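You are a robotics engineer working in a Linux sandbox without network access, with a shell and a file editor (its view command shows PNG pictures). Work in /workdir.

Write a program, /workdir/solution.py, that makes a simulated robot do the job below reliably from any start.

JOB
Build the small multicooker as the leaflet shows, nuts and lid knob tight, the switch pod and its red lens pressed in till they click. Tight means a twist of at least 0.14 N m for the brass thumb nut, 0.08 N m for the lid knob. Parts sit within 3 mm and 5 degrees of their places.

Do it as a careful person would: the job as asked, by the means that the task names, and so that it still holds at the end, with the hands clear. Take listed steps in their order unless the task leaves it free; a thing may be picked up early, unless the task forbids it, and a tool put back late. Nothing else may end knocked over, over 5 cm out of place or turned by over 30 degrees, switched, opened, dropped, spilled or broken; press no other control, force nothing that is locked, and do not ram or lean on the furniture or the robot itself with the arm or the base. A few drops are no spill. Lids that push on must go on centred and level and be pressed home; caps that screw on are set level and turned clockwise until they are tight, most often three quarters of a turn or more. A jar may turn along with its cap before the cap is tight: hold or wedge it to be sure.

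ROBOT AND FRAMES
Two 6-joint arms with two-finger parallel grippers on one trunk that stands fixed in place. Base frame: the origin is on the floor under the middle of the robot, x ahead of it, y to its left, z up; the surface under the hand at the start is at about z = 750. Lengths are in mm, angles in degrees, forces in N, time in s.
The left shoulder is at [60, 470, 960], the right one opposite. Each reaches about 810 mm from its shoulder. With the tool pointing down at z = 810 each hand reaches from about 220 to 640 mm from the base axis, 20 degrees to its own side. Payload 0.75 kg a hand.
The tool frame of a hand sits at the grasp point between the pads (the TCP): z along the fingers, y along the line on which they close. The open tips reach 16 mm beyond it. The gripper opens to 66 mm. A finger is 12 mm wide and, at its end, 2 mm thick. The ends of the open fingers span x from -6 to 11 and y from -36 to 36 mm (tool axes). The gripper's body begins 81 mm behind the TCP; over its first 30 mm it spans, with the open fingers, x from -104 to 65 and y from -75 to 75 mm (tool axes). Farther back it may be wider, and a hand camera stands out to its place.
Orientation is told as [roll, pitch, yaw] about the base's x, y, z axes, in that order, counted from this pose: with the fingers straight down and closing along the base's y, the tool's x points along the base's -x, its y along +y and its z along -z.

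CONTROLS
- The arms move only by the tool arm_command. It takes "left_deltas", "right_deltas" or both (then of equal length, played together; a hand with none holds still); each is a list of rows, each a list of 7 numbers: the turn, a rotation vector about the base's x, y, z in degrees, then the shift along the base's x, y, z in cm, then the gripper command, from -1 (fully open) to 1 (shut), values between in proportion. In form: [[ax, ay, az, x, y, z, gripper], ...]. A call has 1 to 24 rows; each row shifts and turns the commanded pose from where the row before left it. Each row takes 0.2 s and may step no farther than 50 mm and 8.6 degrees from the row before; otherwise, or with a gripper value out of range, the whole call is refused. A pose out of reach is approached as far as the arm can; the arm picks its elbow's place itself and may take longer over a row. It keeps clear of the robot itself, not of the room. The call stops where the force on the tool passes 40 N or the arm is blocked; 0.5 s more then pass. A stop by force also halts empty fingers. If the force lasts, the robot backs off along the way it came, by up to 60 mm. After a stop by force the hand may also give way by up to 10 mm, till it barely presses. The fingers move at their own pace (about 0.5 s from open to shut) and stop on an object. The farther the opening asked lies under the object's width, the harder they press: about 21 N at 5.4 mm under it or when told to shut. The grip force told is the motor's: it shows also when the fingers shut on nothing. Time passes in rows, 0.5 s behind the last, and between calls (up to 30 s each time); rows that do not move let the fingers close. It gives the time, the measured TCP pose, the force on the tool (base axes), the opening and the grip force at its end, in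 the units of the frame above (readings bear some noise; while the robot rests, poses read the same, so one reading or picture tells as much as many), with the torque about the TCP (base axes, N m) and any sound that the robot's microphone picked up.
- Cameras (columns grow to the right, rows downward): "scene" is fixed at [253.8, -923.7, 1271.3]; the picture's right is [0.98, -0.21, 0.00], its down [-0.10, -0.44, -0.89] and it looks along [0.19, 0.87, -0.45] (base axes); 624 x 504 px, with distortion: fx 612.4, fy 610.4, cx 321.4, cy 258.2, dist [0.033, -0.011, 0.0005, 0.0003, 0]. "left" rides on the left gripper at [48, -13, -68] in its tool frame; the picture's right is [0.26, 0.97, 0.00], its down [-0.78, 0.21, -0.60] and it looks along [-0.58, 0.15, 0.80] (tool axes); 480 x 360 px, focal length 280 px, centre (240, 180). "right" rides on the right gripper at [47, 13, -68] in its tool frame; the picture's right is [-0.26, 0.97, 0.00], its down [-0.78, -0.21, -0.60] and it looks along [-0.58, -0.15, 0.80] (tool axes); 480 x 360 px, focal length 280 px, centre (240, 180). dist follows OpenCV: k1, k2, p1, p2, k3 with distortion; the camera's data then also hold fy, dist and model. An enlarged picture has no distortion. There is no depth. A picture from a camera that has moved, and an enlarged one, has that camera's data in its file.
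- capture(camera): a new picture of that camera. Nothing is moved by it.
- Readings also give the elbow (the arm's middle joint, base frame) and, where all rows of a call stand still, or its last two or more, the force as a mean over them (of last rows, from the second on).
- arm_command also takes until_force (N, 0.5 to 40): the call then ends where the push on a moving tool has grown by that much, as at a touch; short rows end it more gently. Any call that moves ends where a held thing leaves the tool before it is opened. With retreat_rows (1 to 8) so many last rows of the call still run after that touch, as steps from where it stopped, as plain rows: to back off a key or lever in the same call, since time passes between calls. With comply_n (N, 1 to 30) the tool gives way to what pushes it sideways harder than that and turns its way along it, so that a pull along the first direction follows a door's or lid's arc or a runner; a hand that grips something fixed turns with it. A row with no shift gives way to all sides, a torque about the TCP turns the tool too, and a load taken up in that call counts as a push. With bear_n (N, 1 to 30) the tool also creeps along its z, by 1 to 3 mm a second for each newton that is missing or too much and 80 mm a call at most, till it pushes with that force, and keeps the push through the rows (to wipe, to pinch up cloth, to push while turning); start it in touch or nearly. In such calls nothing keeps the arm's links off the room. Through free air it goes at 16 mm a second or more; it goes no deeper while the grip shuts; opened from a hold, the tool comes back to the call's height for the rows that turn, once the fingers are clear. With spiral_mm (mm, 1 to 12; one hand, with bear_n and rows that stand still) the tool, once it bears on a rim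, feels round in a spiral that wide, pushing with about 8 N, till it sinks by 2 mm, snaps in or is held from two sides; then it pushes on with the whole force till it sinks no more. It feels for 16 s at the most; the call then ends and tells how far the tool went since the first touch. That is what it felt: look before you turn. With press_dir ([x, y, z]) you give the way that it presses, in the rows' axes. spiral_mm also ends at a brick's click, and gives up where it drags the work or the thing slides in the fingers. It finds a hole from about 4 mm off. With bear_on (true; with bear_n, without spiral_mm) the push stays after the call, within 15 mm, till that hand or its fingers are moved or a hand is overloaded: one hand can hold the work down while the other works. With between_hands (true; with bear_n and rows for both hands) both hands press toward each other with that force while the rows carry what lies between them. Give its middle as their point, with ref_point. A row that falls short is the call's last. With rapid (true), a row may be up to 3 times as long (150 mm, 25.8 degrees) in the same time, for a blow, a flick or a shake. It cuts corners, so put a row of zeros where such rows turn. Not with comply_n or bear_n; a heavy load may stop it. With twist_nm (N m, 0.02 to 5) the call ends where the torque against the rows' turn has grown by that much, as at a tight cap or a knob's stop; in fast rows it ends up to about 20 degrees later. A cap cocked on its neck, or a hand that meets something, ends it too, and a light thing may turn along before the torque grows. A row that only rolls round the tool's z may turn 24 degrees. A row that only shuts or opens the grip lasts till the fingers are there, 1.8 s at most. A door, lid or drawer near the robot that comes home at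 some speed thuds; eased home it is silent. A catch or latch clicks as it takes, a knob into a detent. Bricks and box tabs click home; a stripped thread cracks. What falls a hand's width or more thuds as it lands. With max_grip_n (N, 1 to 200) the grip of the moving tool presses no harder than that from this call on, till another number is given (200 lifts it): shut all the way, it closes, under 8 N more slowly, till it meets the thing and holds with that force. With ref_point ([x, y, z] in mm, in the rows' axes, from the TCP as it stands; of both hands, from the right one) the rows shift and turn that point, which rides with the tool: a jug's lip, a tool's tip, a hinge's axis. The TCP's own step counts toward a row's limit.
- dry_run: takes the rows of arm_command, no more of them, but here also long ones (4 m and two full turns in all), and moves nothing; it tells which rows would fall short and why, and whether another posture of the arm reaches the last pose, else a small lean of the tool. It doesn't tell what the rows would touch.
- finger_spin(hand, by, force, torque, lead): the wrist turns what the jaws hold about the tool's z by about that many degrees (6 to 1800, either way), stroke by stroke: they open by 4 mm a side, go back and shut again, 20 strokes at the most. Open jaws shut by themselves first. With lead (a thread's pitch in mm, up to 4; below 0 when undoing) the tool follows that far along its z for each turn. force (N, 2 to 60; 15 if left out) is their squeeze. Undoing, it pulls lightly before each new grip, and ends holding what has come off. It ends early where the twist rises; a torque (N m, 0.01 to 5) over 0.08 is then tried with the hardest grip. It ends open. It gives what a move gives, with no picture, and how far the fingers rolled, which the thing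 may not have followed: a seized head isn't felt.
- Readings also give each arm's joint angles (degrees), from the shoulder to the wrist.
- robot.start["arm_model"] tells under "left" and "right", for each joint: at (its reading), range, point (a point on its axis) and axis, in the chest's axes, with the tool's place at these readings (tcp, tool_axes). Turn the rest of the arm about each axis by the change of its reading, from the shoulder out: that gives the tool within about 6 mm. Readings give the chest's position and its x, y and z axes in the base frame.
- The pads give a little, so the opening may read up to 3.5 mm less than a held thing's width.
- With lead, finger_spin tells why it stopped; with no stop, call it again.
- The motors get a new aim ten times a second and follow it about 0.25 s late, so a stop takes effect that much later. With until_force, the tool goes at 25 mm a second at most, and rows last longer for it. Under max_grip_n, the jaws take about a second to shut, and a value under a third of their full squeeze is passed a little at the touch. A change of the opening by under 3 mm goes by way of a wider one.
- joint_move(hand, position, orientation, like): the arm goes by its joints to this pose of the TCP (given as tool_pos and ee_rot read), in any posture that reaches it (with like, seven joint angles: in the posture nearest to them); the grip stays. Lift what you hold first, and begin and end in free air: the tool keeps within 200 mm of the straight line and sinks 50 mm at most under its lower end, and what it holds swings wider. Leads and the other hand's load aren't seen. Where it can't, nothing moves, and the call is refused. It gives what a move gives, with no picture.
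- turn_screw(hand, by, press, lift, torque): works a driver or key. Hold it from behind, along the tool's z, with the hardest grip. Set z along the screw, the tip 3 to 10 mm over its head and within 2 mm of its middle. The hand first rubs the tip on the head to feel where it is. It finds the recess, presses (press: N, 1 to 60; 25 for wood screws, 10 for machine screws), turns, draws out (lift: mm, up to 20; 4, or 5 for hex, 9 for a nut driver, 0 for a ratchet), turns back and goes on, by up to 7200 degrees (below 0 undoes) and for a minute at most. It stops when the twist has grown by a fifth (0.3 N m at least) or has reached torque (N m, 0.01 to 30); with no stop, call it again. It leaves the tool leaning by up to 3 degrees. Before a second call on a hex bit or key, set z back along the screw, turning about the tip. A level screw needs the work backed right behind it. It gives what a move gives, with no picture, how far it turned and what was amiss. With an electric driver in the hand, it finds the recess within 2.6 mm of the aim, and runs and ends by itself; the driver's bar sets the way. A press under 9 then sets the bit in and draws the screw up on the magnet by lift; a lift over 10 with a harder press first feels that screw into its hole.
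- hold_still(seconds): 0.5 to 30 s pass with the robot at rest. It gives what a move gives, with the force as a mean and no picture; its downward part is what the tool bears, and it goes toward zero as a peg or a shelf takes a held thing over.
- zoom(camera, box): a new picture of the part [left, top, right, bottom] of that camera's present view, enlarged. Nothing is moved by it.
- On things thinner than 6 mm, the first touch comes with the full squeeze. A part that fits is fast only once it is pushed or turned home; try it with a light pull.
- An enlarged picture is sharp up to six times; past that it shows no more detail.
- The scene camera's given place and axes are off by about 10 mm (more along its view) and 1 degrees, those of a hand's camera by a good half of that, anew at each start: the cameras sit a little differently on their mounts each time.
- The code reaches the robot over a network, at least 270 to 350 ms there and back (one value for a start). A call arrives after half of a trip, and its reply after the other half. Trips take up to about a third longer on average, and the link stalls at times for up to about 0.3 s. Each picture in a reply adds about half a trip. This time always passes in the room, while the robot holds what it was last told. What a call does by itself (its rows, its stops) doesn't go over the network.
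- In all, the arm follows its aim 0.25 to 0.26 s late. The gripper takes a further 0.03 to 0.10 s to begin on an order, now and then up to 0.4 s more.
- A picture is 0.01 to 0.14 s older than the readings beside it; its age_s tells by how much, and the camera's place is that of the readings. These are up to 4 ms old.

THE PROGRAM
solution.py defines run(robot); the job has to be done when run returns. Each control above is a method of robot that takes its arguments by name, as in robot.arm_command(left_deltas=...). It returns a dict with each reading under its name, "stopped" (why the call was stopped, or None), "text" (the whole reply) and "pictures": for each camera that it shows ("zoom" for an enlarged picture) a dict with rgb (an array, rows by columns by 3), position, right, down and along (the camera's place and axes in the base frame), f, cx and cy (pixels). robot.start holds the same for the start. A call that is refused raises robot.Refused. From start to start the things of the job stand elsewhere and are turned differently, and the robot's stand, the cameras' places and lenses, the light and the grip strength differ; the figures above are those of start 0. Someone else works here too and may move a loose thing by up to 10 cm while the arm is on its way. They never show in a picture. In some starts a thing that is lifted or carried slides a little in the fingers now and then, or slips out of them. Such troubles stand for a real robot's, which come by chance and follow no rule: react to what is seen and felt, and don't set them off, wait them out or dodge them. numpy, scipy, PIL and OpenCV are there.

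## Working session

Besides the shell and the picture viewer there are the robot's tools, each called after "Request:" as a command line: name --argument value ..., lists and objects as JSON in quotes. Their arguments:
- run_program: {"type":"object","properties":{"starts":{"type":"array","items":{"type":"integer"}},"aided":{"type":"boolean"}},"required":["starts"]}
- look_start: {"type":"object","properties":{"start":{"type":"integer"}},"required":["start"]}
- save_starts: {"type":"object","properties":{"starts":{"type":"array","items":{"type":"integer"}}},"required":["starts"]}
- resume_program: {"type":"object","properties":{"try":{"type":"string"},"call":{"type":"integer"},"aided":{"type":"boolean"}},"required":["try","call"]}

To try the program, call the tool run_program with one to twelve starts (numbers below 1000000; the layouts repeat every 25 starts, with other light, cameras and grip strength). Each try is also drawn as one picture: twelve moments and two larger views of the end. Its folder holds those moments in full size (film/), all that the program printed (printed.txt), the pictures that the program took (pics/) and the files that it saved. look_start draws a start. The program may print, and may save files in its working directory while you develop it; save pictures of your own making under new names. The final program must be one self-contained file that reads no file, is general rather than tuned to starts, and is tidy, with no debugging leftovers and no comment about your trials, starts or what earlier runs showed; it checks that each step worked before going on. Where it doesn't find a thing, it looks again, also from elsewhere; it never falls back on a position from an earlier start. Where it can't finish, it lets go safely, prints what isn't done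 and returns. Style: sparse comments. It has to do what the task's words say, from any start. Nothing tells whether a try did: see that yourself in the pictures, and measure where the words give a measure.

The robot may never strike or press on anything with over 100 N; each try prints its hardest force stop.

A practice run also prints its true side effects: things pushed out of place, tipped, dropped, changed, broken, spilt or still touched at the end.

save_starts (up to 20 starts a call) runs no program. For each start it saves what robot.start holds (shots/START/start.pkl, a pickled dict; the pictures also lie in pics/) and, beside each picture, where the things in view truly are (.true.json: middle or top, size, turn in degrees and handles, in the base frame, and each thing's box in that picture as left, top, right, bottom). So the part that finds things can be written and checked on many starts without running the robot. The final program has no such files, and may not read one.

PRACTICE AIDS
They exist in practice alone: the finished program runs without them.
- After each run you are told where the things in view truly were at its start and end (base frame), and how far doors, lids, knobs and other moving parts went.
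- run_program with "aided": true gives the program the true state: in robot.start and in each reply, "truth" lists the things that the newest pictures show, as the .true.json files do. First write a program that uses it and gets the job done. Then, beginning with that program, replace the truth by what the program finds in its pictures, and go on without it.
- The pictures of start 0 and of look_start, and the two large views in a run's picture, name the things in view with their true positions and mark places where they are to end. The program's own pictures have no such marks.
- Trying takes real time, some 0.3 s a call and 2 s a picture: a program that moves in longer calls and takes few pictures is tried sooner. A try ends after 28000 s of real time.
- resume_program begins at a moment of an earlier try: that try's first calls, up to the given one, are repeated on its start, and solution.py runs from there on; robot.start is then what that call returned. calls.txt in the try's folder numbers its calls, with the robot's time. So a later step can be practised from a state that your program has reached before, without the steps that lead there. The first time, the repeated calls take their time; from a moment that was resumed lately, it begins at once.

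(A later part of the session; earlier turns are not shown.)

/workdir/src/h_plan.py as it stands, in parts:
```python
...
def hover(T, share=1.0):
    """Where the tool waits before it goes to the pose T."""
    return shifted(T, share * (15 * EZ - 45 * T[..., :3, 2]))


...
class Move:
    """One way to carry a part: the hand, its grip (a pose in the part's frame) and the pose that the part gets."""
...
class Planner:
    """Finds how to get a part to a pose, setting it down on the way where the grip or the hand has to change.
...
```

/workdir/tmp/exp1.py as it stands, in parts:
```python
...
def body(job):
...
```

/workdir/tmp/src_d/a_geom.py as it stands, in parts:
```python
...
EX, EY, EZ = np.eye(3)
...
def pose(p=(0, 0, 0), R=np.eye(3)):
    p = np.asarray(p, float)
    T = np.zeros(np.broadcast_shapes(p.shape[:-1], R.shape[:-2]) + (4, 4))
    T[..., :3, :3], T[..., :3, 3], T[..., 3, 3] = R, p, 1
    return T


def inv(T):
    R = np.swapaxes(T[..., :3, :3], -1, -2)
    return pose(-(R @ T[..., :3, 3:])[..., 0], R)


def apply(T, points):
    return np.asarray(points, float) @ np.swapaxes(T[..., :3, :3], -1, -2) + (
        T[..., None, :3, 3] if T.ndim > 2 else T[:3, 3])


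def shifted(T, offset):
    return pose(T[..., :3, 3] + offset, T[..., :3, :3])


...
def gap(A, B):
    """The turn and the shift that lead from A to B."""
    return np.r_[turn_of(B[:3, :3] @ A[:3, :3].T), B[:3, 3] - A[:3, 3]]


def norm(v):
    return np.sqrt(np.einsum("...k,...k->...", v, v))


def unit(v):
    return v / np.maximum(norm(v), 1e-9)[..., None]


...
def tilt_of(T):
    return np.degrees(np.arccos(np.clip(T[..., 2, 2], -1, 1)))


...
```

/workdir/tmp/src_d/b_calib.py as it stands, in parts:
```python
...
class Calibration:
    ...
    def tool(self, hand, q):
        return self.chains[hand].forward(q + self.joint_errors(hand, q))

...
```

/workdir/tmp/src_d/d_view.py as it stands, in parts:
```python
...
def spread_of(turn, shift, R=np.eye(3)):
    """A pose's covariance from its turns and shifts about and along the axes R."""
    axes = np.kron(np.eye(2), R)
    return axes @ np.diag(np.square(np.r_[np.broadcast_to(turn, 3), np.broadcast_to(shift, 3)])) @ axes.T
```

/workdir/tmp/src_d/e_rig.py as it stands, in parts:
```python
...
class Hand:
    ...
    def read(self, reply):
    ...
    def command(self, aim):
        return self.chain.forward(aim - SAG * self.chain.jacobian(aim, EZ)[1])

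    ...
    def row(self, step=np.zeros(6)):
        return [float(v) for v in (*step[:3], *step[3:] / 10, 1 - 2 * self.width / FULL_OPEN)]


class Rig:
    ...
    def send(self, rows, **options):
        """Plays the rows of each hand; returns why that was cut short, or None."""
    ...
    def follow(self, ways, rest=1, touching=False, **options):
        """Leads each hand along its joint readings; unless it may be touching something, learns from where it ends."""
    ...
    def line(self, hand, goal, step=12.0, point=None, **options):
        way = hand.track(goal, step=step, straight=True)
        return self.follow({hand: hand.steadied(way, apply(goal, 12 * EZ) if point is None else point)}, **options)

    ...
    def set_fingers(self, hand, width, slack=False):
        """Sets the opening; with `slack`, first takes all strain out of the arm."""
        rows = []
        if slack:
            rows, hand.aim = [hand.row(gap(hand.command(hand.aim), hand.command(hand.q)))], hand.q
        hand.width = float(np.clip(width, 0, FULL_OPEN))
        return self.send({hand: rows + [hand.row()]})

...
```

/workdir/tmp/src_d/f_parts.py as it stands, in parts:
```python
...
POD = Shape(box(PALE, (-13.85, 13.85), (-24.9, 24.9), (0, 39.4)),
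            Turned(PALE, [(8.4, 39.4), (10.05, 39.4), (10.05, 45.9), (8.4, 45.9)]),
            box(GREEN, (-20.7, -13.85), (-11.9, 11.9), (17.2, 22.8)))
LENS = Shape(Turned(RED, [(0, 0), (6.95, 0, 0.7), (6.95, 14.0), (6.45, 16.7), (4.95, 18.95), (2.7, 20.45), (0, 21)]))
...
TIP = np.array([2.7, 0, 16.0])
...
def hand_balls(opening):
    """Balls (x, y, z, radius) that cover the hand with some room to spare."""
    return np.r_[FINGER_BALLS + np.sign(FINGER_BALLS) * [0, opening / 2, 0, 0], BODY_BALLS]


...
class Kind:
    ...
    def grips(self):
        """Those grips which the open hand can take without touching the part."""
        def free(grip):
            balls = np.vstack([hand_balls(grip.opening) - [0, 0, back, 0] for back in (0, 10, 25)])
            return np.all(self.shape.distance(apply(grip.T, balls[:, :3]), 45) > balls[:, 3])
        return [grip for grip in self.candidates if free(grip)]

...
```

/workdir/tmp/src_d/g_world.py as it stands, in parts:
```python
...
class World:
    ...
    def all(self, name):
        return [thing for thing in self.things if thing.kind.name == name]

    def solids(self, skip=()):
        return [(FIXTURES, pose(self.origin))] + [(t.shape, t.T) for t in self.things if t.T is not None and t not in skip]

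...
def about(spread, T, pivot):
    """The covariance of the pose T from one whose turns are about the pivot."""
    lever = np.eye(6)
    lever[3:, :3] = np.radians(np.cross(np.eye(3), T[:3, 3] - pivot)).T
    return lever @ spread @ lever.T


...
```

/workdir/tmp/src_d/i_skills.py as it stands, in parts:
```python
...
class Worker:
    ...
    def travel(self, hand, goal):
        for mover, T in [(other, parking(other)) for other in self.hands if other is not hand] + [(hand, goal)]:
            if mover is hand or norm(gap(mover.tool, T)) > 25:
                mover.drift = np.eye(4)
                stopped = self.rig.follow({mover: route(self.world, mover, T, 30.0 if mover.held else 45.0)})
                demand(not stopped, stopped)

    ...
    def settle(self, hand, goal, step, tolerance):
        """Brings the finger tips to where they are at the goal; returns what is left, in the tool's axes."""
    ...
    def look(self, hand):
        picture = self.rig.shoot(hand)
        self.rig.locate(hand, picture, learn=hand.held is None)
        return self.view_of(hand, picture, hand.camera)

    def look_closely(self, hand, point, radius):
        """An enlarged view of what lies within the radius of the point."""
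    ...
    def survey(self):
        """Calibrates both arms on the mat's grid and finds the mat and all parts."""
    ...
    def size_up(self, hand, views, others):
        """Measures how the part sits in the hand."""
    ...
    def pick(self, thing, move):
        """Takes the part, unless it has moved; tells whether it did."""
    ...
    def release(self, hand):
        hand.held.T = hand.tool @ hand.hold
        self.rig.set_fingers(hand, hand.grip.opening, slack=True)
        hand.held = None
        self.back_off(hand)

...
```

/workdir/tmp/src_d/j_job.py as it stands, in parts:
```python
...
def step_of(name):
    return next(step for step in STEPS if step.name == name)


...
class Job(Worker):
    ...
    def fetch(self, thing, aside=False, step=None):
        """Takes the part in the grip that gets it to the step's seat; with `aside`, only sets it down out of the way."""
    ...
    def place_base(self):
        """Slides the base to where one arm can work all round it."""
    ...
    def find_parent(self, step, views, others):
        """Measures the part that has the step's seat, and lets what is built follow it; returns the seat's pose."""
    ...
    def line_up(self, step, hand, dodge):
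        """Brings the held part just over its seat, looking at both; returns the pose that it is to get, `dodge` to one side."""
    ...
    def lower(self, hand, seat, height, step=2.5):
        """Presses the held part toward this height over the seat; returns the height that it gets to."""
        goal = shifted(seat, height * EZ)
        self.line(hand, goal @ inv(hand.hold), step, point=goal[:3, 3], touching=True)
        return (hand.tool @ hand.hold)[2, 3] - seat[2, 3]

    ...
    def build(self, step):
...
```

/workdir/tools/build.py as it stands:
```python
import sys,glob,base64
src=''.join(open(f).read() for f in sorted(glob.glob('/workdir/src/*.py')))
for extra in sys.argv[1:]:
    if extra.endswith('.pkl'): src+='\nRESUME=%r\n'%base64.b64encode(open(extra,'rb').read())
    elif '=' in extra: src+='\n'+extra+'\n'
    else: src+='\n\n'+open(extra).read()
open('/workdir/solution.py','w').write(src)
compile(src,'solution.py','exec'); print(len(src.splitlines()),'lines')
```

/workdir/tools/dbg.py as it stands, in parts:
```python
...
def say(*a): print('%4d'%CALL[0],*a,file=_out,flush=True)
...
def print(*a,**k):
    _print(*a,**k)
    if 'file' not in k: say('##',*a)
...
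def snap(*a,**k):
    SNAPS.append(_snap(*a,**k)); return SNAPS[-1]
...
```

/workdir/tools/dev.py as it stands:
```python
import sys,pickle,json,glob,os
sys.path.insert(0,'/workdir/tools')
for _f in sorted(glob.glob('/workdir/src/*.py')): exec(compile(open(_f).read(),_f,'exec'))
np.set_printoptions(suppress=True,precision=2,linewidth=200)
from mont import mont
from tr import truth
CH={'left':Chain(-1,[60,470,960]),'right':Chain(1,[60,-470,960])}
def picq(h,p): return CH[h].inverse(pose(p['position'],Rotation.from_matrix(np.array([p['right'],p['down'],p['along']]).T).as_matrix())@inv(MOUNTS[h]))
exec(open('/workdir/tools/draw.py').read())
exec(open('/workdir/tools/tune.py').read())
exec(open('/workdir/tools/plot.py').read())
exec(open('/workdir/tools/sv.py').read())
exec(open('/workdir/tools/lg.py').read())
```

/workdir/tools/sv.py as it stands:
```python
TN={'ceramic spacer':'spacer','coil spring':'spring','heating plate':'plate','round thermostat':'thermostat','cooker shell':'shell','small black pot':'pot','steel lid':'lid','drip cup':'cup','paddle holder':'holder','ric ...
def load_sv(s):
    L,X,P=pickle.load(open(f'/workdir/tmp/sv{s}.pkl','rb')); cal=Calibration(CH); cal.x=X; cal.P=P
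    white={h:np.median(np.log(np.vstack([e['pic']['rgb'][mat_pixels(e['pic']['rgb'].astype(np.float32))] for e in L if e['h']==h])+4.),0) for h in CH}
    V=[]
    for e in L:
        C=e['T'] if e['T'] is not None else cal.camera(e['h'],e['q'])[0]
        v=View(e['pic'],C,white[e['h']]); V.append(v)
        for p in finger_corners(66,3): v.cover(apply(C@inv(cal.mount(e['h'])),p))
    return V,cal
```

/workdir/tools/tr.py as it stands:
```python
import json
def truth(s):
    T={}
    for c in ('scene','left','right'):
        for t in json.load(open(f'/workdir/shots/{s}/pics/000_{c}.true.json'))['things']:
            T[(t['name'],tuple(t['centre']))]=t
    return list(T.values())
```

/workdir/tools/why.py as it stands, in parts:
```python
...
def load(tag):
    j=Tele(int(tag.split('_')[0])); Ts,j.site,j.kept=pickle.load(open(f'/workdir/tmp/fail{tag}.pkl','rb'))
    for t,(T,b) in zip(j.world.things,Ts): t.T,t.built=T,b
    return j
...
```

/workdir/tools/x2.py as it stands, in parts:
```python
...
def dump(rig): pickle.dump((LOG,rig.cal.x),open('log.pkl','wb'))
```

```bash
cd /workdir && sed -n '/pod/,$p' runs/042_start0/trace.txt | cut -c1-220 | tail -120 | head -90
```

```text
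  55 picked True open 56.9 of 57.2
  56   touch [-0.3 -0.5 -0.6  3.  -1.1  1.6] F [ 5.9 -6.7 -1.5]
  58   touch [ 0.1 -0.  -0.1  0.6  0.  -1.9] F [-0.7  0.  -2.9]
  60 confirm base True [ 0.  -0.  -0.4 -0.1 -1.1 -0.2] tilt 0 drift [-0.   0.   0.  -0.  -0.4 -0.2]
  60 site [413.4  86.  762. ] 10.9 origin [449.6  29.4 762. ]
  60 ===== pod t=147 cpu=55 wall=264
  60 PICK pod right [ 601. -300.  785.] tilt 8 -> seat tilt 8
  62 travel right [ 599. -305.  863.] err [-0.2 -0.   0.1  1.7  2.5  0.9]
  64   search 0.51 share 0.57
  64 confirm pod True [ 0.1  1.2  0.6 -0.3  0.5 -0.8] tilt 0 drift [-0.1  0.   0.  -0.1 -0.1 -0.4]
  66   settle [ 0.3  0.6 -0. ] 2
  70   settle [ 0.8 -0.1 -0.3] 4
  71 picked True open 48.9 of 50.0
  73 travel right [309.  66. 837.] err [ 0.2  0.1 -0.2 -2.2 -0.9 -1.8]
  75   size_up 0.58 len 2078 [ 0.2  0.8 -0.   0.8 -0.4 -0.6] open 48.9
  75   cooker 0.60/0.60 len 4145 [-0.   0.4 -0.1 -0.5] [-0.   0.4 -0.1 -0.5]
  75   parent 0.60 len 4146 [-0.3  0.  -0.   0.   0.1 -0.4]
  77   size_up 0.59 len 2080 [ 0.1  0.7 -0.1  0.8 -0.4 -0.6] open 48.9
  77   parent 0.57 len 1928 [-0.1 -0.2  0.  -0.1  0.3 -0.7]
  79   size_up 0.59 len 2078 [ 0.1  0.7 -0.1  0.8 -0.4 -0.6] open 48.9
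  79   parent 0.60 len 2103 [-0.1 -0.2 -0.   0.5  0.5 -0. ]
  81   size_up 0.59 len 2080 [ 0.1  0.7 -0.1  0.8 -0.3 -0.7] open 48.9
  81   parent 0.65 len 2023 [-0.2 -0.2 -0.  -0.7 -0.5 -0.6]
  82 lined up [ 0.4  0.3 -0.  -0.1  2.5 17.4]
  83   touch [ 0.1 -0.   0.1  0.2 -0.5 -0.8] F [0.9 1.8 2.2]
  84   touch [ 0.1  0.1  0.1  0.2 -0.3 -1.1] F [-2.2 -7.2  2. ]
  85 SOUND 'snap'
  85   touch [ 0.2  0.2 -0.   0.5  0.6  2. ] F [ -3.6 -10.1   4.6]
  87   touch [-0.4  0.1 -0.   0.8 -1.9 -4.1] F [ 1.2  3.8 -2.6]
  90   cooker 0.57/0.57 len 5150 [-0.1 -0.5 -0.1 -0.2] [-0.1 -0.5 -0.1 -0.1]
  90   parent 0.59 len 5088 [-0.2 -0.3 -0.   0.   0.  -0.7]
  90 inspect 0.61/0.60 [ 0.1  0.2  0.2 -0.8] [ 0.1  0.1  0.   0.4  0.  -0.9]
  90 built pod
  90 PICK lens left [250.  45. 760.] tilt 0 -> seat tilt 0
  92 travel left [251.  42. 836.] err [-0.1  0.1  0.  -2.6  0.8  0.5]
  94   search 0.65 share 0.79
  94 confirm lens True [ 0.5  0.1 -0.  -0.1 -0.2  0.1] tilt 0 drift [0. 0. 0. 0. 0. 0.]
  95   settle [-1.9  0.2 -2.4] 1
  96   settle [ 0.4  0.4 -0.4] 1
  97 picked True open 12.5 of 14.0
  98 travel left [311.  66. 858.] err [-0.  -0.   0.3  1.8  0.6 -1. ]
 100   size_up 0.84 len 276 [ 0.6 -0.2  0.   0.1 -0.1 -1. ] open 12.5
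 100   cooker 0.51/0.52 len 4945 [ 0.1  0.1  0.3 -0.3] [ 0.1  0.1  0.3 -0.3]
 100   parent 0.59 len 2423 [-0.1 -0.3 -1.2 -0.2 -0.3 -0.4]
 102   size_up 0.90 len 266 [ 0.9  0.4  0.   0.4  0.  -0.9] open 12.5
 102   parent 0.62 len 1504 [-0.2 -0.3 -0.3 -0.4  0.1 -0.4]
 102 lined up [-0.2  0.6 -0.  -0.3 -0.5  8.6]
 103   touch [ 0.1 -0.1  0.   0.2 -0.   0.3] F [0.  0.  1.9]
 104 SOUND 'snap'
 104   touch [ 0.3 -0.1 -0.1 -0.   0.2  1.7] F [-0.9  1.8  5.3]
 105 SOUND 'pop'
 105   touch [ 0.3  0.  -0.5  0.4 -0.9 -1. ] F [-2.8  4.3 -0.8]
 105 pull 2 1.0351972970305496 ['pop']
 106 TRUTH [('switch pod', [299.0, 65.0, 799.0], 1, -80.0)]
 107   touch [ 0.2  0.1  0.   0.6 -1.2  1.2] F [ 0.9 -1.6 -0.8]
 107 press 0 1.2237379182873838 []
 108   touch [-0.1  0.1  0.3  0.9 -0.7  3.6] F [ 1.9 -4.9 -0.1]
 108 press -3 0.6170630668440253 []
 109   touch [-0.2  0.2 -0.   0.2 -0.5  4.5] F [-1.7  1.8  7.5]
 109 press -6 -1.4483391683905893 []
 110   touch [-0.1  0.2  0.2  0.  -0.6  6.5] F [-2.8  3.4 10.7]
 110 press -9 -2.4935391856248543 []
 111   touch [ 0.   0.1 -0.  -0.6 -0.9  9. ] F [-3.5  3.7 12.5]
 111 press -12 -2.9515590048798686 []
 112 TRUTH [('switch pod', [299.0, 64.0, 795.0], 2, -79.0)]
 113   touch [ 0.2  0.   0.2 -0.8  0.8 -0.1] F [ 1.3 -4.3 -0.6]
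 114   touch [ 0.1 -0.1 -0.3  0.3 -0.8  1.5] F [-1.2  0.  -2.8]
 114 pull 2 3.50926817635127 []
 115   touch [ 0.1 -0.1 -0.2  0.2 -0.7 -0.8] F [ 3.1 -5.  -0.9]
 115 pull 5 4.155439806759205 []
 116   touch [ 0.3 -0.1  0.1 -0.4  0.6 -2.6] F [ 2.3 -5.2 -3.1]
 116 pull 8 5.3798551664801835 []
 117   touch [ 0.3 -0.1  0.1  0.6 -0.7 -0.8] F [-1.1 -0.5 -3.4]
 117 pull 11 10.202469926697859 []
 118   touch [ 0.1 -0.2  0.1  0.9 -0.5 -0.7] F [ 3.9 -4.4 -1.9]
 118 pull 14 13.268722186074797 []
 119   touch [ 0.8  0.2  0.1 -0.7  2.  -3.1] F [ 2.9 -3.9 -2.4]
 119 pull 17 13.931041377730253 []
 120   touch [ 0.1  0.  -0.1  0.3 -0.3 -0.3] F [ 0.3  0.1 -3.4]
 120 pull 20 19.70384226297938 []
 121   touch [ 0.1  0.  -0.   0.1 -0.1 -1.4] F [ 1.  -0.1 -2.8]
 121 pull 23 21.621275756890213 []
 122 TRUTH [('switch pod', [300.0, 65.0, 819.0], 2, -79.0)]
 123   touch [-0.  -0.   0.2  0.1  0.4  0.5] F [ 0.  -0.1  1.9]
 123 press 0 0.48207611296788855 []
 124   touch [ 0.   0.  -0.2 -0.1  0.2  1.7] F [ 0.  -0.5  5. ]
 124 press -3 -1.3198934912763889 []
 125   touch [-0.   0.1 -0.1 -0.3  0.   3.7] F [-2.1  1.   6.9]
 125 press -6 -2.290200008441502 []
 126   touch [-0.1  0.1  0.  -0.6 -0.   5.6] F [-2.3  1.1 12.5]
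```

```bash
cd /workdir && sed -n '58,76p' runs/042_start5/trace.txt | cut -c1-200; for f in runs/0[234]*/trace.txt; do if grep -q "SOUND" $f; then echo "== $f: $(grep -E "SOUND|PICK (pod|lens)" $f | grep -vE "thud" | sed -E 's/ +/ /g; s/PICK (pod|lens) (left|right).*->/\1 \2/' | tr '\n' ';' | cut -c1-330)"; fi; done
```

```text
  90 picked True open 12.4 of 14.0
  91 travel right [330.  72. 859.] err [ 0.1  0.2  0.6 -4.   2.4 -1.8]
  93   size_up 0.86 len 280 [ 1.5  0.2 -0.4 -0.3 -0.8  0. ] open 12.4
  93   cooker 0.49/0.49 len 4837 [ 0.1  0.4 -0.9  1.5] [ 0.1  0.4 -1.   1.3]
  93   parent 0.50 len 2598 [-0.1  0.3 -0.5  0.   0.   0.8]
  95   size_up 0.80 len 287 [ 1.  -0.1 -0.2 -0.2 -0.7 -0.1] open 12.4
  95   parent 0.53 len 1537 [-0.   0.   0.   0.3  0.   0.2]
  97   size_up 0.84 len 279 [ 0.9 -0.6 -0.2 -0.3 -0.6 -0. ] open 12.4
  97   parent 0.51 len 1607 [-0.2 -0.2  0.3  0.1  0.   0.4]
  97 lined up [ 0.8 -0.1  0.   1.5 -0.3 11.9]
  98   touch [ 0.4 -0.2  0.   0.3  0.8  3.2] F [-1.7 -5.   1.8]
  99 SOUND 'pop'
  99   touch [ 0.7 -0.4  0.1  1.4  3.5  6.2] F [-2.  -3.5  1.3]
 100 SOUND 'snap'
 100   touch [ 0.4 -0.1  0.1 -0.3  1.2  4.4] F [-0.1  0.9 10.4]
 101   touch [ 0.3 -0.2  0.2 -0.5  1.2  7.5] F [-4.3 -8.5  7.7]
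 102   touch [ 0.3 -0.4  0.2 -0.2  1.7 10.3] F [-1.5 -3.  13.5]
 103   touch [ 1.   0.  -0.4  1.1  1.9 13.5] F [ -6.3 -11.7  13.8]
 104   touch [ 0.1  0.2 -0.1  1.   1.4 -1.2] F [-4.3 -6.8  4. ]
== runs/027_start0/trace.txt:  186 pod right seat tilt 8; 206 SOUND ['heard: snap']; 217 lens left seat tilt 8; 233 SOUND ['heard: snap']; 234 SOUND ['heard: pop']; 240 SOUND ['heard: snap'];
== runs/028_start0/trace.txt:  217 lens left seat tilt 0; 236 SOUND ['heard: pop'] pop; 240 SOUND ['heard: snap'] snap;
== runs/029_start0/trace.txt:  217 lens left seat tilt 0; 236 SOUND 'snap';
== runs/040_start1/trace.txt:  584 pod right [ 605. -351. 762.] tilt 45; 601 pod right seat tilt 8; 618 SOUND 'snap'; 623 lens right seat tilt 0; 637 SOUND 'snap';
== runs/040_start3/trace.txt:  637 pod right [ 326. -101. 762.] tilt 8; 641 pod right [ 326. -101. 762.] tilt 15; 645 pod right [ 326. -101. 762.] tilt 8; 661 pod left seat tilt 15; 677 SOUND 'snap'; 682 lens right seat tilt 22; 702 SOUND 'snap';
== runs/040_start5/trace.txt:  558 pod right [350. -93. 762.] tilt 0; 574 pod left seat tilt 15; 579 pod right [350. -83. 762.] tilt 0; 598 pod left seat tilt 15; 621 SOUND 'snap'; 626 lens right seat tilt 22; 662 SOUND 'snap, pop'; 692 SOUND 'pop'; 695 SOUND 'snap'; 711 SOUND 'pop'; 713 SOUND 'pop'; 717 lens left seat tilt 8;
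== runs/042_start0/trace.txt:  60 pod right seat tilt 8; 85 SOUND 'snap'; 90 lens left seat tilt 0; 104 SOUND 'snap'; 105 SOUND 'pop';
== runs/042_start5/trace.txt:  55 pod right seat tilt 15; 77 SOUND 'snap'; 82 lens right seat tilt 15; 99 SOUND 'pop'; 100 SOUND 'snap';
```

```bash
cd /workdir && cat > tmp/exp2.py <<'EOF'
def tr(job,*names):
    r=job.rig.robot.capture(camera='scene')
    say('TRUTH',[(t['name'],t.get('centre'),t.get('tilt'),t.get('yaw')) for t in r.get('truth',[]) if any(n in t['name'] for n in names)])
def bear(job,h,tag,steps,until='snap'):
    rig=job.rig; T0=h.tool; rig.sounds=[]
    lever=norm((h.tool[:3,3]-h.chain.shoulder)[:2]); 
    rig.follow({h:[h.q+[0,0.05,0,0,0,0]]},touching=True)
    for k in range(steps):
        aim=h.aim+[0,np.degrees(2.0/lever),0,0,0,0]
        rig.send({h:[h.row(gap(h.command(h.aim),h.command(aim))),h.row()]}); h.aim=aim
        say(tag,k,gap(T0,h.tool),h.force,rig.sounds)
        if until in rig.sounds: break
def main(job):
    job.survey(); job.place_base(); W=job.world; rig=job.rig
    job.build(step_of('pod'))
    step=step_of('lens'); t=W.all('lens')[0]; pod=W.all('pod')[0]
    move=job.fetch(t,step=step); h=move.hand
    job.travel(h,shifted(move.goal,(step.entry-step.free+12)*EZ)@inv(h.hold))
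    for k in range(4):
        seat=job.line_up(step,h,0); z=job.lower(h,seat,3.0)
        v=[job.look_closely(h,apply(h.tool@h.hold,t.kind.middle)-5*EZ,22)]
        job.size_up(h,v,W.solids([t])); T=h.tool@h.hold
        f=snap(POD,v,pod.T,about(spread_of([.25,.25,.5],[1.5,1.5,1.5]),pod.T,seat[:3,3]),[(t.shape,T)],2.5)
        off=apply(inv(f.T@step.seat),T[:3,3]); say('LOWERED',z,'seen',off,f.share)
        if off[2]<5.5 and norm(off[:2])<2: break
        job.line(h,shifted(seat,13*EZ)@inv(h.hold),5.0)
    job.release(h); t.built=True
    v=[job.look(h),job.look_closely(h,t.middle,25)]
    job.find_parent(step,v,W.solids()); seat=job.seat(step)
    f=snap(LENS,v,shifted(seat,2*EZ),about(spread_of(4,[1,1,2]),seat,apply(seat,[0,0,10])),W.solids([t]),2.5)
    say('LENS rests',gap(seat,f.T),f.share); t.T=f.T
    rig.set_fingers(h,1.0)
    R=h.tool[:3,:3]; top=pose(apply(t.T,[0,0,14])-7*R[:,2]-R@TIP,R)
    job.settle(h,shifted(top,5*EZ),12.0,0.8)
    job.line(h,shifted(top,1*EZ),3.0,touching=True)
    bear(job,h,'POKE',10); tr(job,'pod','lens')
    job.line(h,shifted(h.tool,12*EZ),5.0,touching=True); job.line(h,hover(h.tool),20.0)
    t.T=seat
    pl=Planner(W,job.hands,pod,job.kept,W.things); cost,turn=pl.first
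    hh,g=np.unravel_index(cost.argmin(),cost.shape); h=job.hands[hh]
    job.pick(pod,Move(h,pl.grips[g],pod.T,True)); ps=h.tool@h.hold
    def pull():
        rig.sounds=[]
        for z in (2,4,6,8):
            say('PULL',z,job.lower(h,ps,z),h.force,rig.sounds)
            if 'pop' in rig.sounds: break
    pull(); job.lower(h,ps,1); bear(job,h,'GRIPPRESS',8); tr(job,'pod','lens')
    pull(); job.lower(h,ps,0.5); job.release(h)
    rig.set_fingers(h,22 if pl.grips[g].width<40 else 32)
    R=h.tool[:3,:3]; top=pose(apply(ps,[0,0,39.4])-R@TIP,R)
    job.settle(h,shifted(top,6*EZ),12.0,1.0); job.line(h,shifted(top,1*EZ),3.0,touching=True)
    bear(job,h,'TIPPRESS',8); tr(job,'pod','lens')
    job.line(h,shifted(h.tool,35*EZ),8.0,touching=True)
EOF
python tools/build.py tools/dbg.py STRICT=3 tmp/exp2.py
cat > tmp/body.py <<'EOF'
import pickle,re,numpy as np
exec(open('tools/dev.py').read())
D=pickle.load(open('runs/042_start2/body.pkl','rb'))
import collections
C=collections.Counter()
out=[]
for name,w,A,B,text in D:
    m=re.findall(r"row (\d): ([^;]*); short by ([\d.]+) mm and ([\d.]+) deg",text)
    C[tuple((a,b) for a,b,_,_ in m)]+=1
    if m and m[0][0]=='3' and 'body' in m[0][1]:
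        s=float(m[0][2]); d=unit(A[:3,3]-B[:3,3]); T=shifted(B,d*s)
        b=hand_balls(w); c=apply(T,b[:,:3]); 
        k=np.argmin(c[:,0]-b[:,3]+np.maximum(c[:,2]-b[:,3]-800,0)*1)
        out.append((name,w,d[2]>.5,T,s,float(m[0][3])))
print(C)
pickle.dump(out,open('tmp/body2.pkl','wb'))
np.set_printoptions(suppress=True,precision=0,linewidth=200)
for name,w,down,T,s,a in sorted(out,key=lambda o:(o[2],abs(o[3][1,3])))[::3]:
    b=hand_balls(w); c=apply(T,b[:,:3]); k=np.argmin(c[:,0]-b[:,3]); 
    print(name[0],w,int(down),T[:3,3],'tilt %2.0f'%(180-tilt_of(T)),'s %3.0f'%s,'rear',c[k]-[b[k,3],0,0],b[k,:3],'tip',apply(T,TIP))
EOF
python tmp/body.py
```

```text
2591 lines
Counter({(('3', "the arm would meet the robot's body"),): 96, (): 38, (('1', 'joint 6 at its end (1 is at the shoulder)'),): 11, (('1', 'joint 5 at its end (1 is at the shoulder)'),): 3, (('2', 'joint 6 at its end (1 is at the shoulder)'),): 2})
r 66 0 [215.   1. 832.] tilt  0 s 105 rear [144.  40. 920.] [ -2.  56. -88.] tip [213.  -1. 816.]
r 25 0 [194. -20. 811.] tilt  0 s  84 rear [124.  -8. 890.] [ 51.  13. -79.] tip [191. -20. 795.]
r 25 0 [216.  36. 782.] tilt 20 s 106 rear [145.   8. 856.] [ 51. -13. -79.] tip [213.  42. 767.]
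r 66 0 [211. -72. 799.] tilt 10 s 101 rear [113. -33. 921.] [ -98.   11. -111.] tip [211. -74. 783.]
l 66 0 [198.  95. 823.] tilt 10 s  88 rear [121. 104. 897.] [ 51. -13. -79.] tip [197.  93. 807.]
l 25 0 [234. 132. 796.] tilt  0 s 124 rear [141.  64. 907.] [ -98.  -11. -111.] tip [236. 134. 780.]
r 66 0 [ 201. -141.  798.] tilt 20 s  91 rear [ 139. -117.  879.] [ 51. -13. -79.] tip [ 197. -146.  783.]
r 66 0 [ 238. -150.  805.] tilt 20 s 128 rear [ 143. -116.  879.] [ -2.  56. -88.] tip [ 239. -158.  790.]
r 25 0 [ 156. -162.  854.] tilt 35 s  46 rear [ 114. -224.  937.] [ -2.  56. -88.] tip [ 150. -158.  839.]
l 25 0 [213. 172. 863.] tilt 50 s 103 rear [ 24. 209. 991.] [   0.    0. -200.] tip [225. 172. 851.]
l 25 0 [217. 182. 817.] tilt 20 s 107 rear [164. 190. 919.] [ -2.  56. -88.] tip [212. 184. 802.]
r 25 0 [ 225. -193.  834.] tilt 20 s 115 rear [ 122. -212.  906.] [ -2.  56. -88.] tip [ 228. -191.  818.]
l 66 0 [216. 218. 817.] tilt 20 s 106 rear [160. 236. 916.] [ -2. -56. -88.] tip [211. 218. 801.]
l 25 0 [282. 228. 790.] tilt 50 s 172 rear [170. 177. 830.] [ -2. -56. -88.] tip [287. 241. 782.]
r 66 0 [ 161. -261.  845.] tilt 35 s  51 rear [  86. -143.  917.] [ -98.   11. -111.] tip [ 160. -272.  832.]
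l 25 0 [202. 263. 799.] tilt  0 s  92 rear [ 82. 269. 910.] [ -98.  -11. -111.] tip [205. 264. 783.]
l 25 0 [289. 307. 789.] tilt 35 s 179 rear [167. 226. 953.] [   0.    0. -200.] tip [297. 315. 777.]
l 25 0 [216. 321. 837.] tilt 20 s 106 rear [ 125.  275. 1025.] [   0.    0. -200.] tip [218. 326. 822.]
r 66 1 [148.  -2. 862.] tilt 50 s  92 rear [131.  31. 871.] [ 7. 34. 15.] tip [134.   2. 853.]
r 66 1 [164.  19. 869.] tilt 35 s  99 rear [  15.   54. 1033.] [   0.    0. -200.] tip [171.  14. 855.]
r 25 1 [130.  47. 858.] tilt 10 s  88 rear [ 56.  39. 935.] [ 51.  13. -79.] tip [128.  49. 842.]
l 25 1 [162. -56. 851.] tilt  0 s  81 rear [ 77. -43. 939.] [ -2. -56. -88.] tip [163. -53. 835.]
r 66 1 [121. -79. 861.] tilt 20 s  91 rear [ -7. -19. 946.] [ -98.   11. -111.] tip [125. -85. 847.]
r 66 1 [166. -94. 852.] tilt 10 s  82 rear [ 82. -65. 937.] [ -2.  56. -88.] tip [165. -99. 837.]
l 25 1 [199. 131. 853.] tilt  0 s  83 rear [114. 122. 941.] [ -2. -56. -88.] tip [199. 134. 837.]
r 25 1 [ 221. -149.  823.] tilt  0 s  53 rear [ 148. -184.  911.] [ -2. -56. -88.] tip [ 219. -146.  807.]
l 66 1 [220. 176. 836.] tilt 10 s  66 rear [121. 168. 913.] [ -2. -56. -88.] tip [223. 179. 820.]
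l 66 1 [190. 207. 851.] tilt  0 s  81 rear [104. 213. 939.] [ -2. -56. -88.] tip [190. 210. 835.]
r 25 1 [ 174. -217.  837.] tilt 35 s  67 rear [ 149. -249.  936.] [ -2.  56. -88.] tip [ 166. -217.  823.]
r 25 1 [ 204. -228.  868.] tilt 50 s  98 rear [  11. -234.  997.] [   0.    0. -200.] tip [ 216. -230.  858.]
l 25 1 [136. 255. 851.] tilt  0 s  81 rear [ 54. 177. 962.] [ -98.  -11. -111.] tip [137. 257. 835.]
l 66 1 [193. 300. 851.] tilt  0 s  81 rear [110. 280. 939.] [ -2. -56. -88.] tip [192. 303. 835.]
```

Request:
run_program --starts '[0,2,4,5,9,10]' --aided true

```text
start 0: the program ran to its end; ended at 323 s after 164 calls; force stops 0; side effects: none; picture: runs/043_start0/film.png
truly, at the start (base frame, mm): ceramic spacer middle [336.0, 174.0, 769.0], turned -58.0 degrees; ceramic spacer middle [300.0, 142.0, 769.0], turned -96.0 degrees; ceramic spacer middle [590.0, 161.0, 769.0], turned 115.0 degrees; coil spring middle [495.0, 175.0, 770.0], turned 6.0 degrees; heating plate middle [348.0, 380.0, 769.0], turned -90.0 degrees; round thermostat middle [387.0, 153.0, 774.0], turned 61.0 degrees; cooker shell middle [535.0, 332.0, 806.0], turned -90.0 degrees; small black pot middle [557.0, -160.0, 800.0], turned -166.0 degrees; steel lid middle [337.0, -390.0, 782.0], turned -115.0 degrees; drip cup middle [594.0, -439.0, 768.0], turned -92.0 degrees; paddle holder middle [613.0, -385.0, 785.0], turned -19.0 degrees; rice paddle middle [593.0, 29.0, 829.0], turned -90.0 degrees; brass thumb nut middle [430.0, -95.0, 771.0], turned 12.0 degrees; brass thumb nut middle [288.0, 22.0, 771.0], turned -64.0 degrees; brass thumb nut middle [406.0, -258.0, 771.0], turned 176.0 degrees; switch pod middle [596.0, -304.0, 785.0], turned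 -12.0 degrees
truly, at the end (base frame, mm): ceramic spacer middle [336.0, 174.0, 769.0], turned -58.0 degrees; ceramic spacer middle [300.0, 142.0, 769.0], turned -96.0 degrees; ceramic spacer middle [590.0, 161.0, 769.0], turned 115.0 degrees; coil spring middle [495.0, 175.0, 770.0], turned 6.0 degrees; heating plate middle [348.0, 380.0, 769.0], turned -90.0 degrees; cooker shell middle [535.0, 332.0, 806.0], turned -90.0 degrees; small black pot middle [557.0, -160.0, 800.0], turned -166.0 degrees; steel lid middle [337.0, -390.0, 782.0], turned -115.0 degrees; drip cup middle [594.0, -439.0, 768.0], turned -92.0 degrees; paddle holder middle [613.0, -385.0, 785.0], turned -19.0 degrees; rice paddle middle [593.0, 29.0, 829.0], turned -90.0 degrees; brass thumb nut middle [430.0, -95.0, 771.0], turned 12.0 degrees; brass thumb nut middle [393.0, 270.0, 771.0], turned -27.0 degrees; brass thumb nut middle [406.0, -258.0, 771.0], turned 176.0 degrees; switch pod middle [297.0, 65.0, 797.0], turned -78.0 degrees; pilot lens middle [301.0, 66.0, 825.0], turned -66.0 degrees
done 0 calls 164 t=322 cpu=65 wall=543

start 2: the program ran to its end; ended at 423 s after 206 calls; force stops 0; side effects: none; picture: runs/043_start2/film.png
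truly, at the start (base frame, mm): ceramic spacer middle [358.0, 261.0, 769.0], turned -90.0 degrees; ceramic spacer middle [415.0, 278.0, 769.0], turned 120.0 degrees; ceramic spacer middle [304.0, 196.0, 769.0], turned 47.0 degrees; coil spring middle [475.0, 236.0, 770.0], turned 179.0 degrees; heating plate middle [298.0, 439.0, 769.0], turned -170.0 degrees; round thermostat middle [207.0, 250.0, 762.0], turned 100.0 degrees; cooker shell middle [517.0, 446.0, 806.0], turned -113.0 degrees; small black pot middle [536.0, -100.0, 800.0], turned 6.0 degrees; steel lid middle [305.0, -342.0, 782.0], turned 114.0 degrees; drip cup middle [619.0, -265.0, 768.0], turned 25.0 degrees; paddle holder middle [607.0, -322.0, 779.0], turned -116.0 degrees; rice paddle middle [543.0, 79.0, 829.0], turned -90.0 degrees; brass thumb nut middle [369.0, -98.0, 771.0], turned -170.0 degrees; switch pod middle [452.0, -244.0, 785.0], turned -112.0 degrees; pilot lens middle [398.0, -63.0, 772.0], turned 176.0 degrees; lid knob middle [498.0, -331.0, 774.0], turned 67.0 degrees
truly, at the end (base frame, mm): ceramic spacer middle [358.0, 261.0, 769.0], turned -90.0 degrees; ceramic spacer middle [415.0, 278.0, 769.0], turned 120.0 degrees; ceramic spacer middle [304.0, 196.0, 769.0], turned 47.0 degrees; coil spring middle [475.0, 236.0, 770.0], turned 179.0 degrees; heating plate middle [298.0, 439.0, 769.0], turned -170.0 degrees; round thermostat middle [207.0, 250.0, 762.0], turned 100.0 degrees; cooker shell middle [517.0, 446.0, 806.0], turned -113.0 degrees; small black pot middle [536.0, -100.0, 800.0], turned 6.0 degrees; steel lid middle [305.0, -342.0, 782.0], turned 114.0 degrees; drip cup middle [619.0, -265.0, 768.0], turned 25.0 degrees; paddle holder middle [607.0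, -322.0, 779.0], turned -116.0 degrees; rice paddle middle [543.0, 79.0, 829.0], turned -90.0 degrees; brass thumb nut middle [369.0, -98.0, 771.0], turned -170.0 degrees; brass thumb nut middle [201.0, -4.0, 759.0], turned 92.0 degrees; brass thumb nut middle [205.0, 81.0, 759.0], turned -119.0 degrees; switch pod middle [240.0, 28.0, 797.0], turned -79.0 degrees
done 0 calls 206 t=423 cpu=105 wall=722

start 4: the program ran to its end; ended at 278 s after 142 calls; force stops 0; side effects: none; picture: runs/043_start4/film.png
truly, at the start (base frame, mm): ceramic spacer middle [345.0, -34.0, 769.0], turned -107.0 degrees; ceramic spacer middle [255.0, 99.0, 769.0], turned 63.0 degrees; coil spring middle [368.0, 79.0, 770.0], turned 167.0 degrees; heating plate middle [293.0, 260.0, 769.0], turned -65.0 degrees; round thermostat middle [362.0, 20.0, 774.0], turned -57.0 degrees; cooker shell middle [527.0, 162.0, 806.0], turned -79.0 degrees; small black pot middle [475.0, -353.0, 800.0], turned -79.0 degrees; steel lid middle [293.0, -565.0, 782.0], turned 65.0 degrees; drip cup middle [613.0, -239.0, 768.0], turned 65.0 degrees; paddle holder middle [631.0, -432.0, 773.0], turned -22.0 degrees; rice paddle middle [543.0, -171.0, 829.0], turned -90.0 degrees; brass thumb nut middle [421.0, -501.0, 771.0], turned 149.0 degrees; brass thumb nut middle [314.0, -291.0, 771.0], turned 180.0 degrees; switch pod middle [632.0, -538.0, 773.0], turned 170.0 degrees; pilot lens middle [575.0, -529.0, 772.0], turned 124.0 degrees; lid knob middle [539.0, -98.0, 774.0], turned 5.0 degrees
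truly, at the end (base frame, mm): ceramic spacer middle [345.0, -34.0, 769.0], turned -107.0 degrees; ceramic spacer middle [255.0, 99.0, 769.0], turned 63.0 degrees; heating plate middle [293.0, 260.0, 769.0], turned -65.0 degrees; round thermostat middle [362.0, 20.0, 774.0], turned -57.0 degrees; cooker shell middle [527.0, 162.0, 806.0], turned -79.0 degrees; small black pot middle [379.0, -337.0, 800.0], turned -80.0 degrees; steel lid middle [293.0, -565.0, 782.0], turned 65.0 degrees; drip cup middle [613.0, -239.0, 768.0], turned 65.0 degrees; paddle holder middle [631.0, -432.0, 773.0], turned -22.0 degrees; rice paddle middle [543.0, -171.0, 829.0], turned -90.0 degrees; brass thumb nut middle [421.0, -501.0, 771.0], turned 149.0 degrees; brass thumb nut middle [314.0, -291.0, 771.0], turned 180.0 degrees; switch pod middle [234.0, -172.0, 797.0], turned -91.0 degrees; pilot lens middle [238.0, -172.0, 825.0], turned -179.0 degrees; lid knob middle [539.0, -98.0, 774.0], turned 5.0 degrees; cooker base middle [325.0, -174.0, 785.0], turned -91.0 degrees
done 0 calls 142 t=277 cpu=61 wall=499

start 5: the program ran to its end; ended at 236 s after 115 calls; force stops 0; side effects: rc pod is still touched; picture: runs/043_start5/film.png
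truly, at the start (base frame, mm): ceramic spacer middle [434.0, 323.0, 769.0], turned 23.0 degrees; ceramic spacer middle [331.0, 131.0, 769.0], turned -147.0 degrees; ceramic spacer middle [578.0, 194.0, 769.0], turned 45.0 degrees; coil spring middle [503.0, 206.0, 770.0], turned -47.0 degrees; heating plate middle [398.0, 430.0, 769.0], turned -90.0 degrees; round thermostat middle [697.0, 198.0, 762.0], turned 122.0 degrees; cooker shell middle [637.0, 359.0, 806.0], turned 83.0 degrees; small black pot middle [590.0, -125.0, 800.0], turned -90.0 degrees; steel lid middle [408.0, -372.0, 781.0], turned 95.0 degrees; drip cup middle [711.0, -344.0, 768.0], turned 8.0 degrees; paddle holder middle [408.0, -207.0, 785.0], turned 67.0 degrees; rice paddle middle [643.0, 79.0, 829.0], turned -90.0 degrees; brass thumb nut middle [294.0, -97.0, 759.0], turned 126.0 degrees; brass thumb nut middle [482.0, -171.0, 771.0], turned 47.0 degrees; brass thumb nut middle [540.0, -247.0, 771.0], turned -16.0 degrees; switch pod middle [617.0, -410.0, 773.0], turned -141.0 degrees
truly, at the end (base frame, mm): ceramic spacer middle [434.0, 323.0, 769.0], turned 23.0 degrees; ceramic spacer middle [499.0, 292.0, 769.0], turned -55.0 degrees; ceramic spacer middle [578.0, 194.0, 769.0], turned 45.0 degrees; coil spring middle [503.0, 206.0, 770.0], turned -47.0 degrees; heating plate middle [398.0, 430.0, 769.0], turned -90.0 degrees; round thermostat middle [697.0, 198.0, 762.0], turned 122.0 degrees; cooker shell middle [637.0, 359.0, 806.0], turned 83.0 degrees; small black pot middle [590.0, -125.0, 800.0], turned -90.0 degrees; steel lid middle [408.0, -372.0, 781.0], turned 95.0 degrees; drip cup middle [711.0, -344.0, 768.0], turned 8.0 degrees; paddle holder middle [408.0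, -207.0, 785.0], turned 67.0 degrees; rice paddle middle [643.0, 79.0, 829.0], turned -90.0 degrees; brass thumb nut middle [294.0, -97.0, 759.0], turned 126.0 degrees; brass thumb nut middle [482.0, -171.0, 771.0], turned 47.0 degrees; brass thumb nut middle [540.0, -247.0, 771.0], turned -16.0 degrees; switch pod middle [329.0, 72.0, 806.0], turned -77.0 degrees
Not done: the pod has slid in the fingers
done 0 calls 115 t=235 cpu=59 wall=384

start 9: the program ran to its end; ended at 150 s after 55 calls; force stops 0; side effects: rc base is still touched; picture: runs/043_start9/film.png
truly, at the start (base frame, mm): ceramic spacer middle [513.0, 270.0, 769.0], turned -113.0 degrees; ceramic spacer middle [352.0, -9.0, 757.0], turned 27.0 degrees; ceramic spacer middle [360.0, -130.0, 757.0], turned 176.0 degrees; coil spring middle [341.0, 296.0, 758.0], turned -162.0 degrees; heating plate middle [423.0, 437.0, 769.0], turned 174.0 degrees; round thermostat middle [665.0, -34.0, 774.0], turned 18.0 degrees; cooker shell middle [702.0, 391.0, 806.0], turned -165.0 degrees; small black pot middle [657.0, -176.0, 800.0], turned -169.0 degrees; steel lid middle [459.0, -361.0, 782.0], turned -87.0 degrees; drip cup middle [645.0, -362.0, 780.0], turned 92.0 degrees; paddle holder middle [695.0, -408.0, 785.0], turned 12.0 degrees; rice paddle middle [693.0, 29.0, 829.0], turned -90.0 degrees; brass thumb nut middle [398.0, -231.0, 771.0], turned 43.0 degrees; brass thumb nut middle [347.0, -176.0, 759.0], turned 176.0 degrees; brass thumb nut middle [354.0, -232.0, 759.0], turned -62.0 degrees; switch pod middle [607.0, -448.0, 773.0], turned -75.0 degrees
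truly, at the end (base frame, mm): ceramic spacer middle [352.0, -9.0, 757.0], turned 27.0 degrees; ceramic spacer middle [580.0, -319.0, 769.0], turned -167.0 degrees; coil spring middle [341.0, 296.0, 758.0], turned -162.0 degrees; heating plate middle [423.0, 437.0, 769.0], turned 174.0 degrees; round thermostat middle [665.0, -34.0, 774.0], turned 18.0 degrees; cooker shell middle [702.0, 391.0, 806.0], turned -165.0 degrees; small black pot middle [657.0, -176.0, 800.0], turned -169.0 degrees; steel lid middle [459.0, -361.0, 782.0], turned -87.0 degrees; drip cup middle [645.0, -362.0, 780.0], turned 92.0 degrees; paddle holder middle [695.0, -408.0, 785.0], turned 12.0 degrees; rice paddle middle [693.0, 29.0, 829.0], turned -90.0 degrees; brass thumb nut middle [398.0, -231.0, 771.0], turned 43.0 degrees; brass thumb nut middle [347.0, -176.0, 759.0], turned 176.0 degrees; brass thumb nut middle [354.0, -232.0, 759.0], turned -62.0 degrees; switch pod middle [607.0, -448.0, 773.0], turned -75.0 degrees; pilot lens middle [562.0, -433.0, 760.0], turned -166.0 degrees
Not done: the fingers missed the base
done 0 calls 55 t=150 cpu=50 wall=259

start 10: the program ran to its end; ended at 292 s after 141 calls; force stops 0; side effects: none; picture: runs/043_start10/film.png
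truly, at the start (base frame, mm): ceramic spacer middle [302.0, 94.0, 757.0], turned 77.0 degrees; ceramic spacer middle [287.0, 309.0, 757.0], turned -180.0 degrees; ceramic spacer middle [544.0, 207.0, 769.0], turned -132.0 degrees; coil spring middle [480.0, 203.0, 770.0], turned -78.0 degrees; heating plate middle [460.0, 383.0, 769.0], turned 34.0 degrees; round thermostat middle [335.0, 199.0, 774.0], turned -64.0 degrees; cooker shell middle [652.0, 392.0, 806.0], turned -92.0 degrees; small black pot middle [638.0, -106.0, 800.0], turned 96.0 degrees; steel lid middle [379.0, -300.0, 782.0], turned -27.0 degrees; drip cup middle [435.0, -121.0, 780.0], turned 79.0 degrees; paddle holder middle [652.0, -332.0, 785.0], turned -131.0 degrees; rice paddle middle [643.0, 79.0, 829.0], turned -90.0 degrees; brass thumb nut middle [328.0, -39.0, 771.0], turned 147.0 degrees; brass thumb nut middle [532.0, -32.0, 771.0], turned 29.0 degrees; brass thumb nut middle [327.0, -172.0, 771.0], turned 75.0 degrees; switch pod middle [538.0, -324.0, 785.0], turned -67.0 degrees
truly, at the end (base frame, mm): ceramic spacer middle [302.0, 94.0, 757.0], turned 77.0 degrees; ceramic spacer middle [287.0, 309.0, 757.0], turned -180.0 degrees; ceramic spacer middle [544.0, 207.0, 769.0], turned -132.0 degrees; coil spring middle [341.0, 400.0, 770.0], turned 41.0 degrees; heating plate middle [460.0, 383.0, 769.0], turned 34.0 degrees; round thermostat middle [335.0, 199.0, 774.0], turned -64.0 degrees; cooker shell middle [652.0, 392.0, 806.0], turned -92.0 degrees; small black pot middle [638.0, -106.0, 800.0], turned 96.0 degrees; steel lid middle [379.0, -300.0, 782.0], turned -27.0 degrees; drip cup middle [435.0, -121.0, 780.0], turned 79.0 degrees; paddle holder middle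 [652.0, -332.0, 785.0], turned -131.0 degrees; rice paddle middle [643.0, 79.0, 829.0], turned -90.0 degrees; brass thumb nut middle [328.0, -39.0, 771.0], turned 147.0 degrees; brass thumb nut middle [532.0, -32.0, 771.0], turned 29.0 degrees; brass thumb nut middle [327.0, -172.0, 771.0], turned 75.0 degrees; switch pod middle [357.0, 97.0, 797.0], turned -66.0 degrees
Traceback (most recent call last):
  File "solution.py", line 2514, in run
    try: main(job)
         ~~~~^^^^^
  File "solution.py", line 2586, in main
    pull(); job.lower(h,ps,0.5); job.release(h)
                                 ~~~~~~~~~~~^^^
  File "solution.py", line 1898, in release
    hand.held.T = hand.tool @ hand.hold
    ^^^^^^^^^^^
AttributeError: 'NoneType' object has no attribute 'T' and no __dict__ for setting new attributes

done 0 calls 141 t=291 cpu=66 wall=443
```

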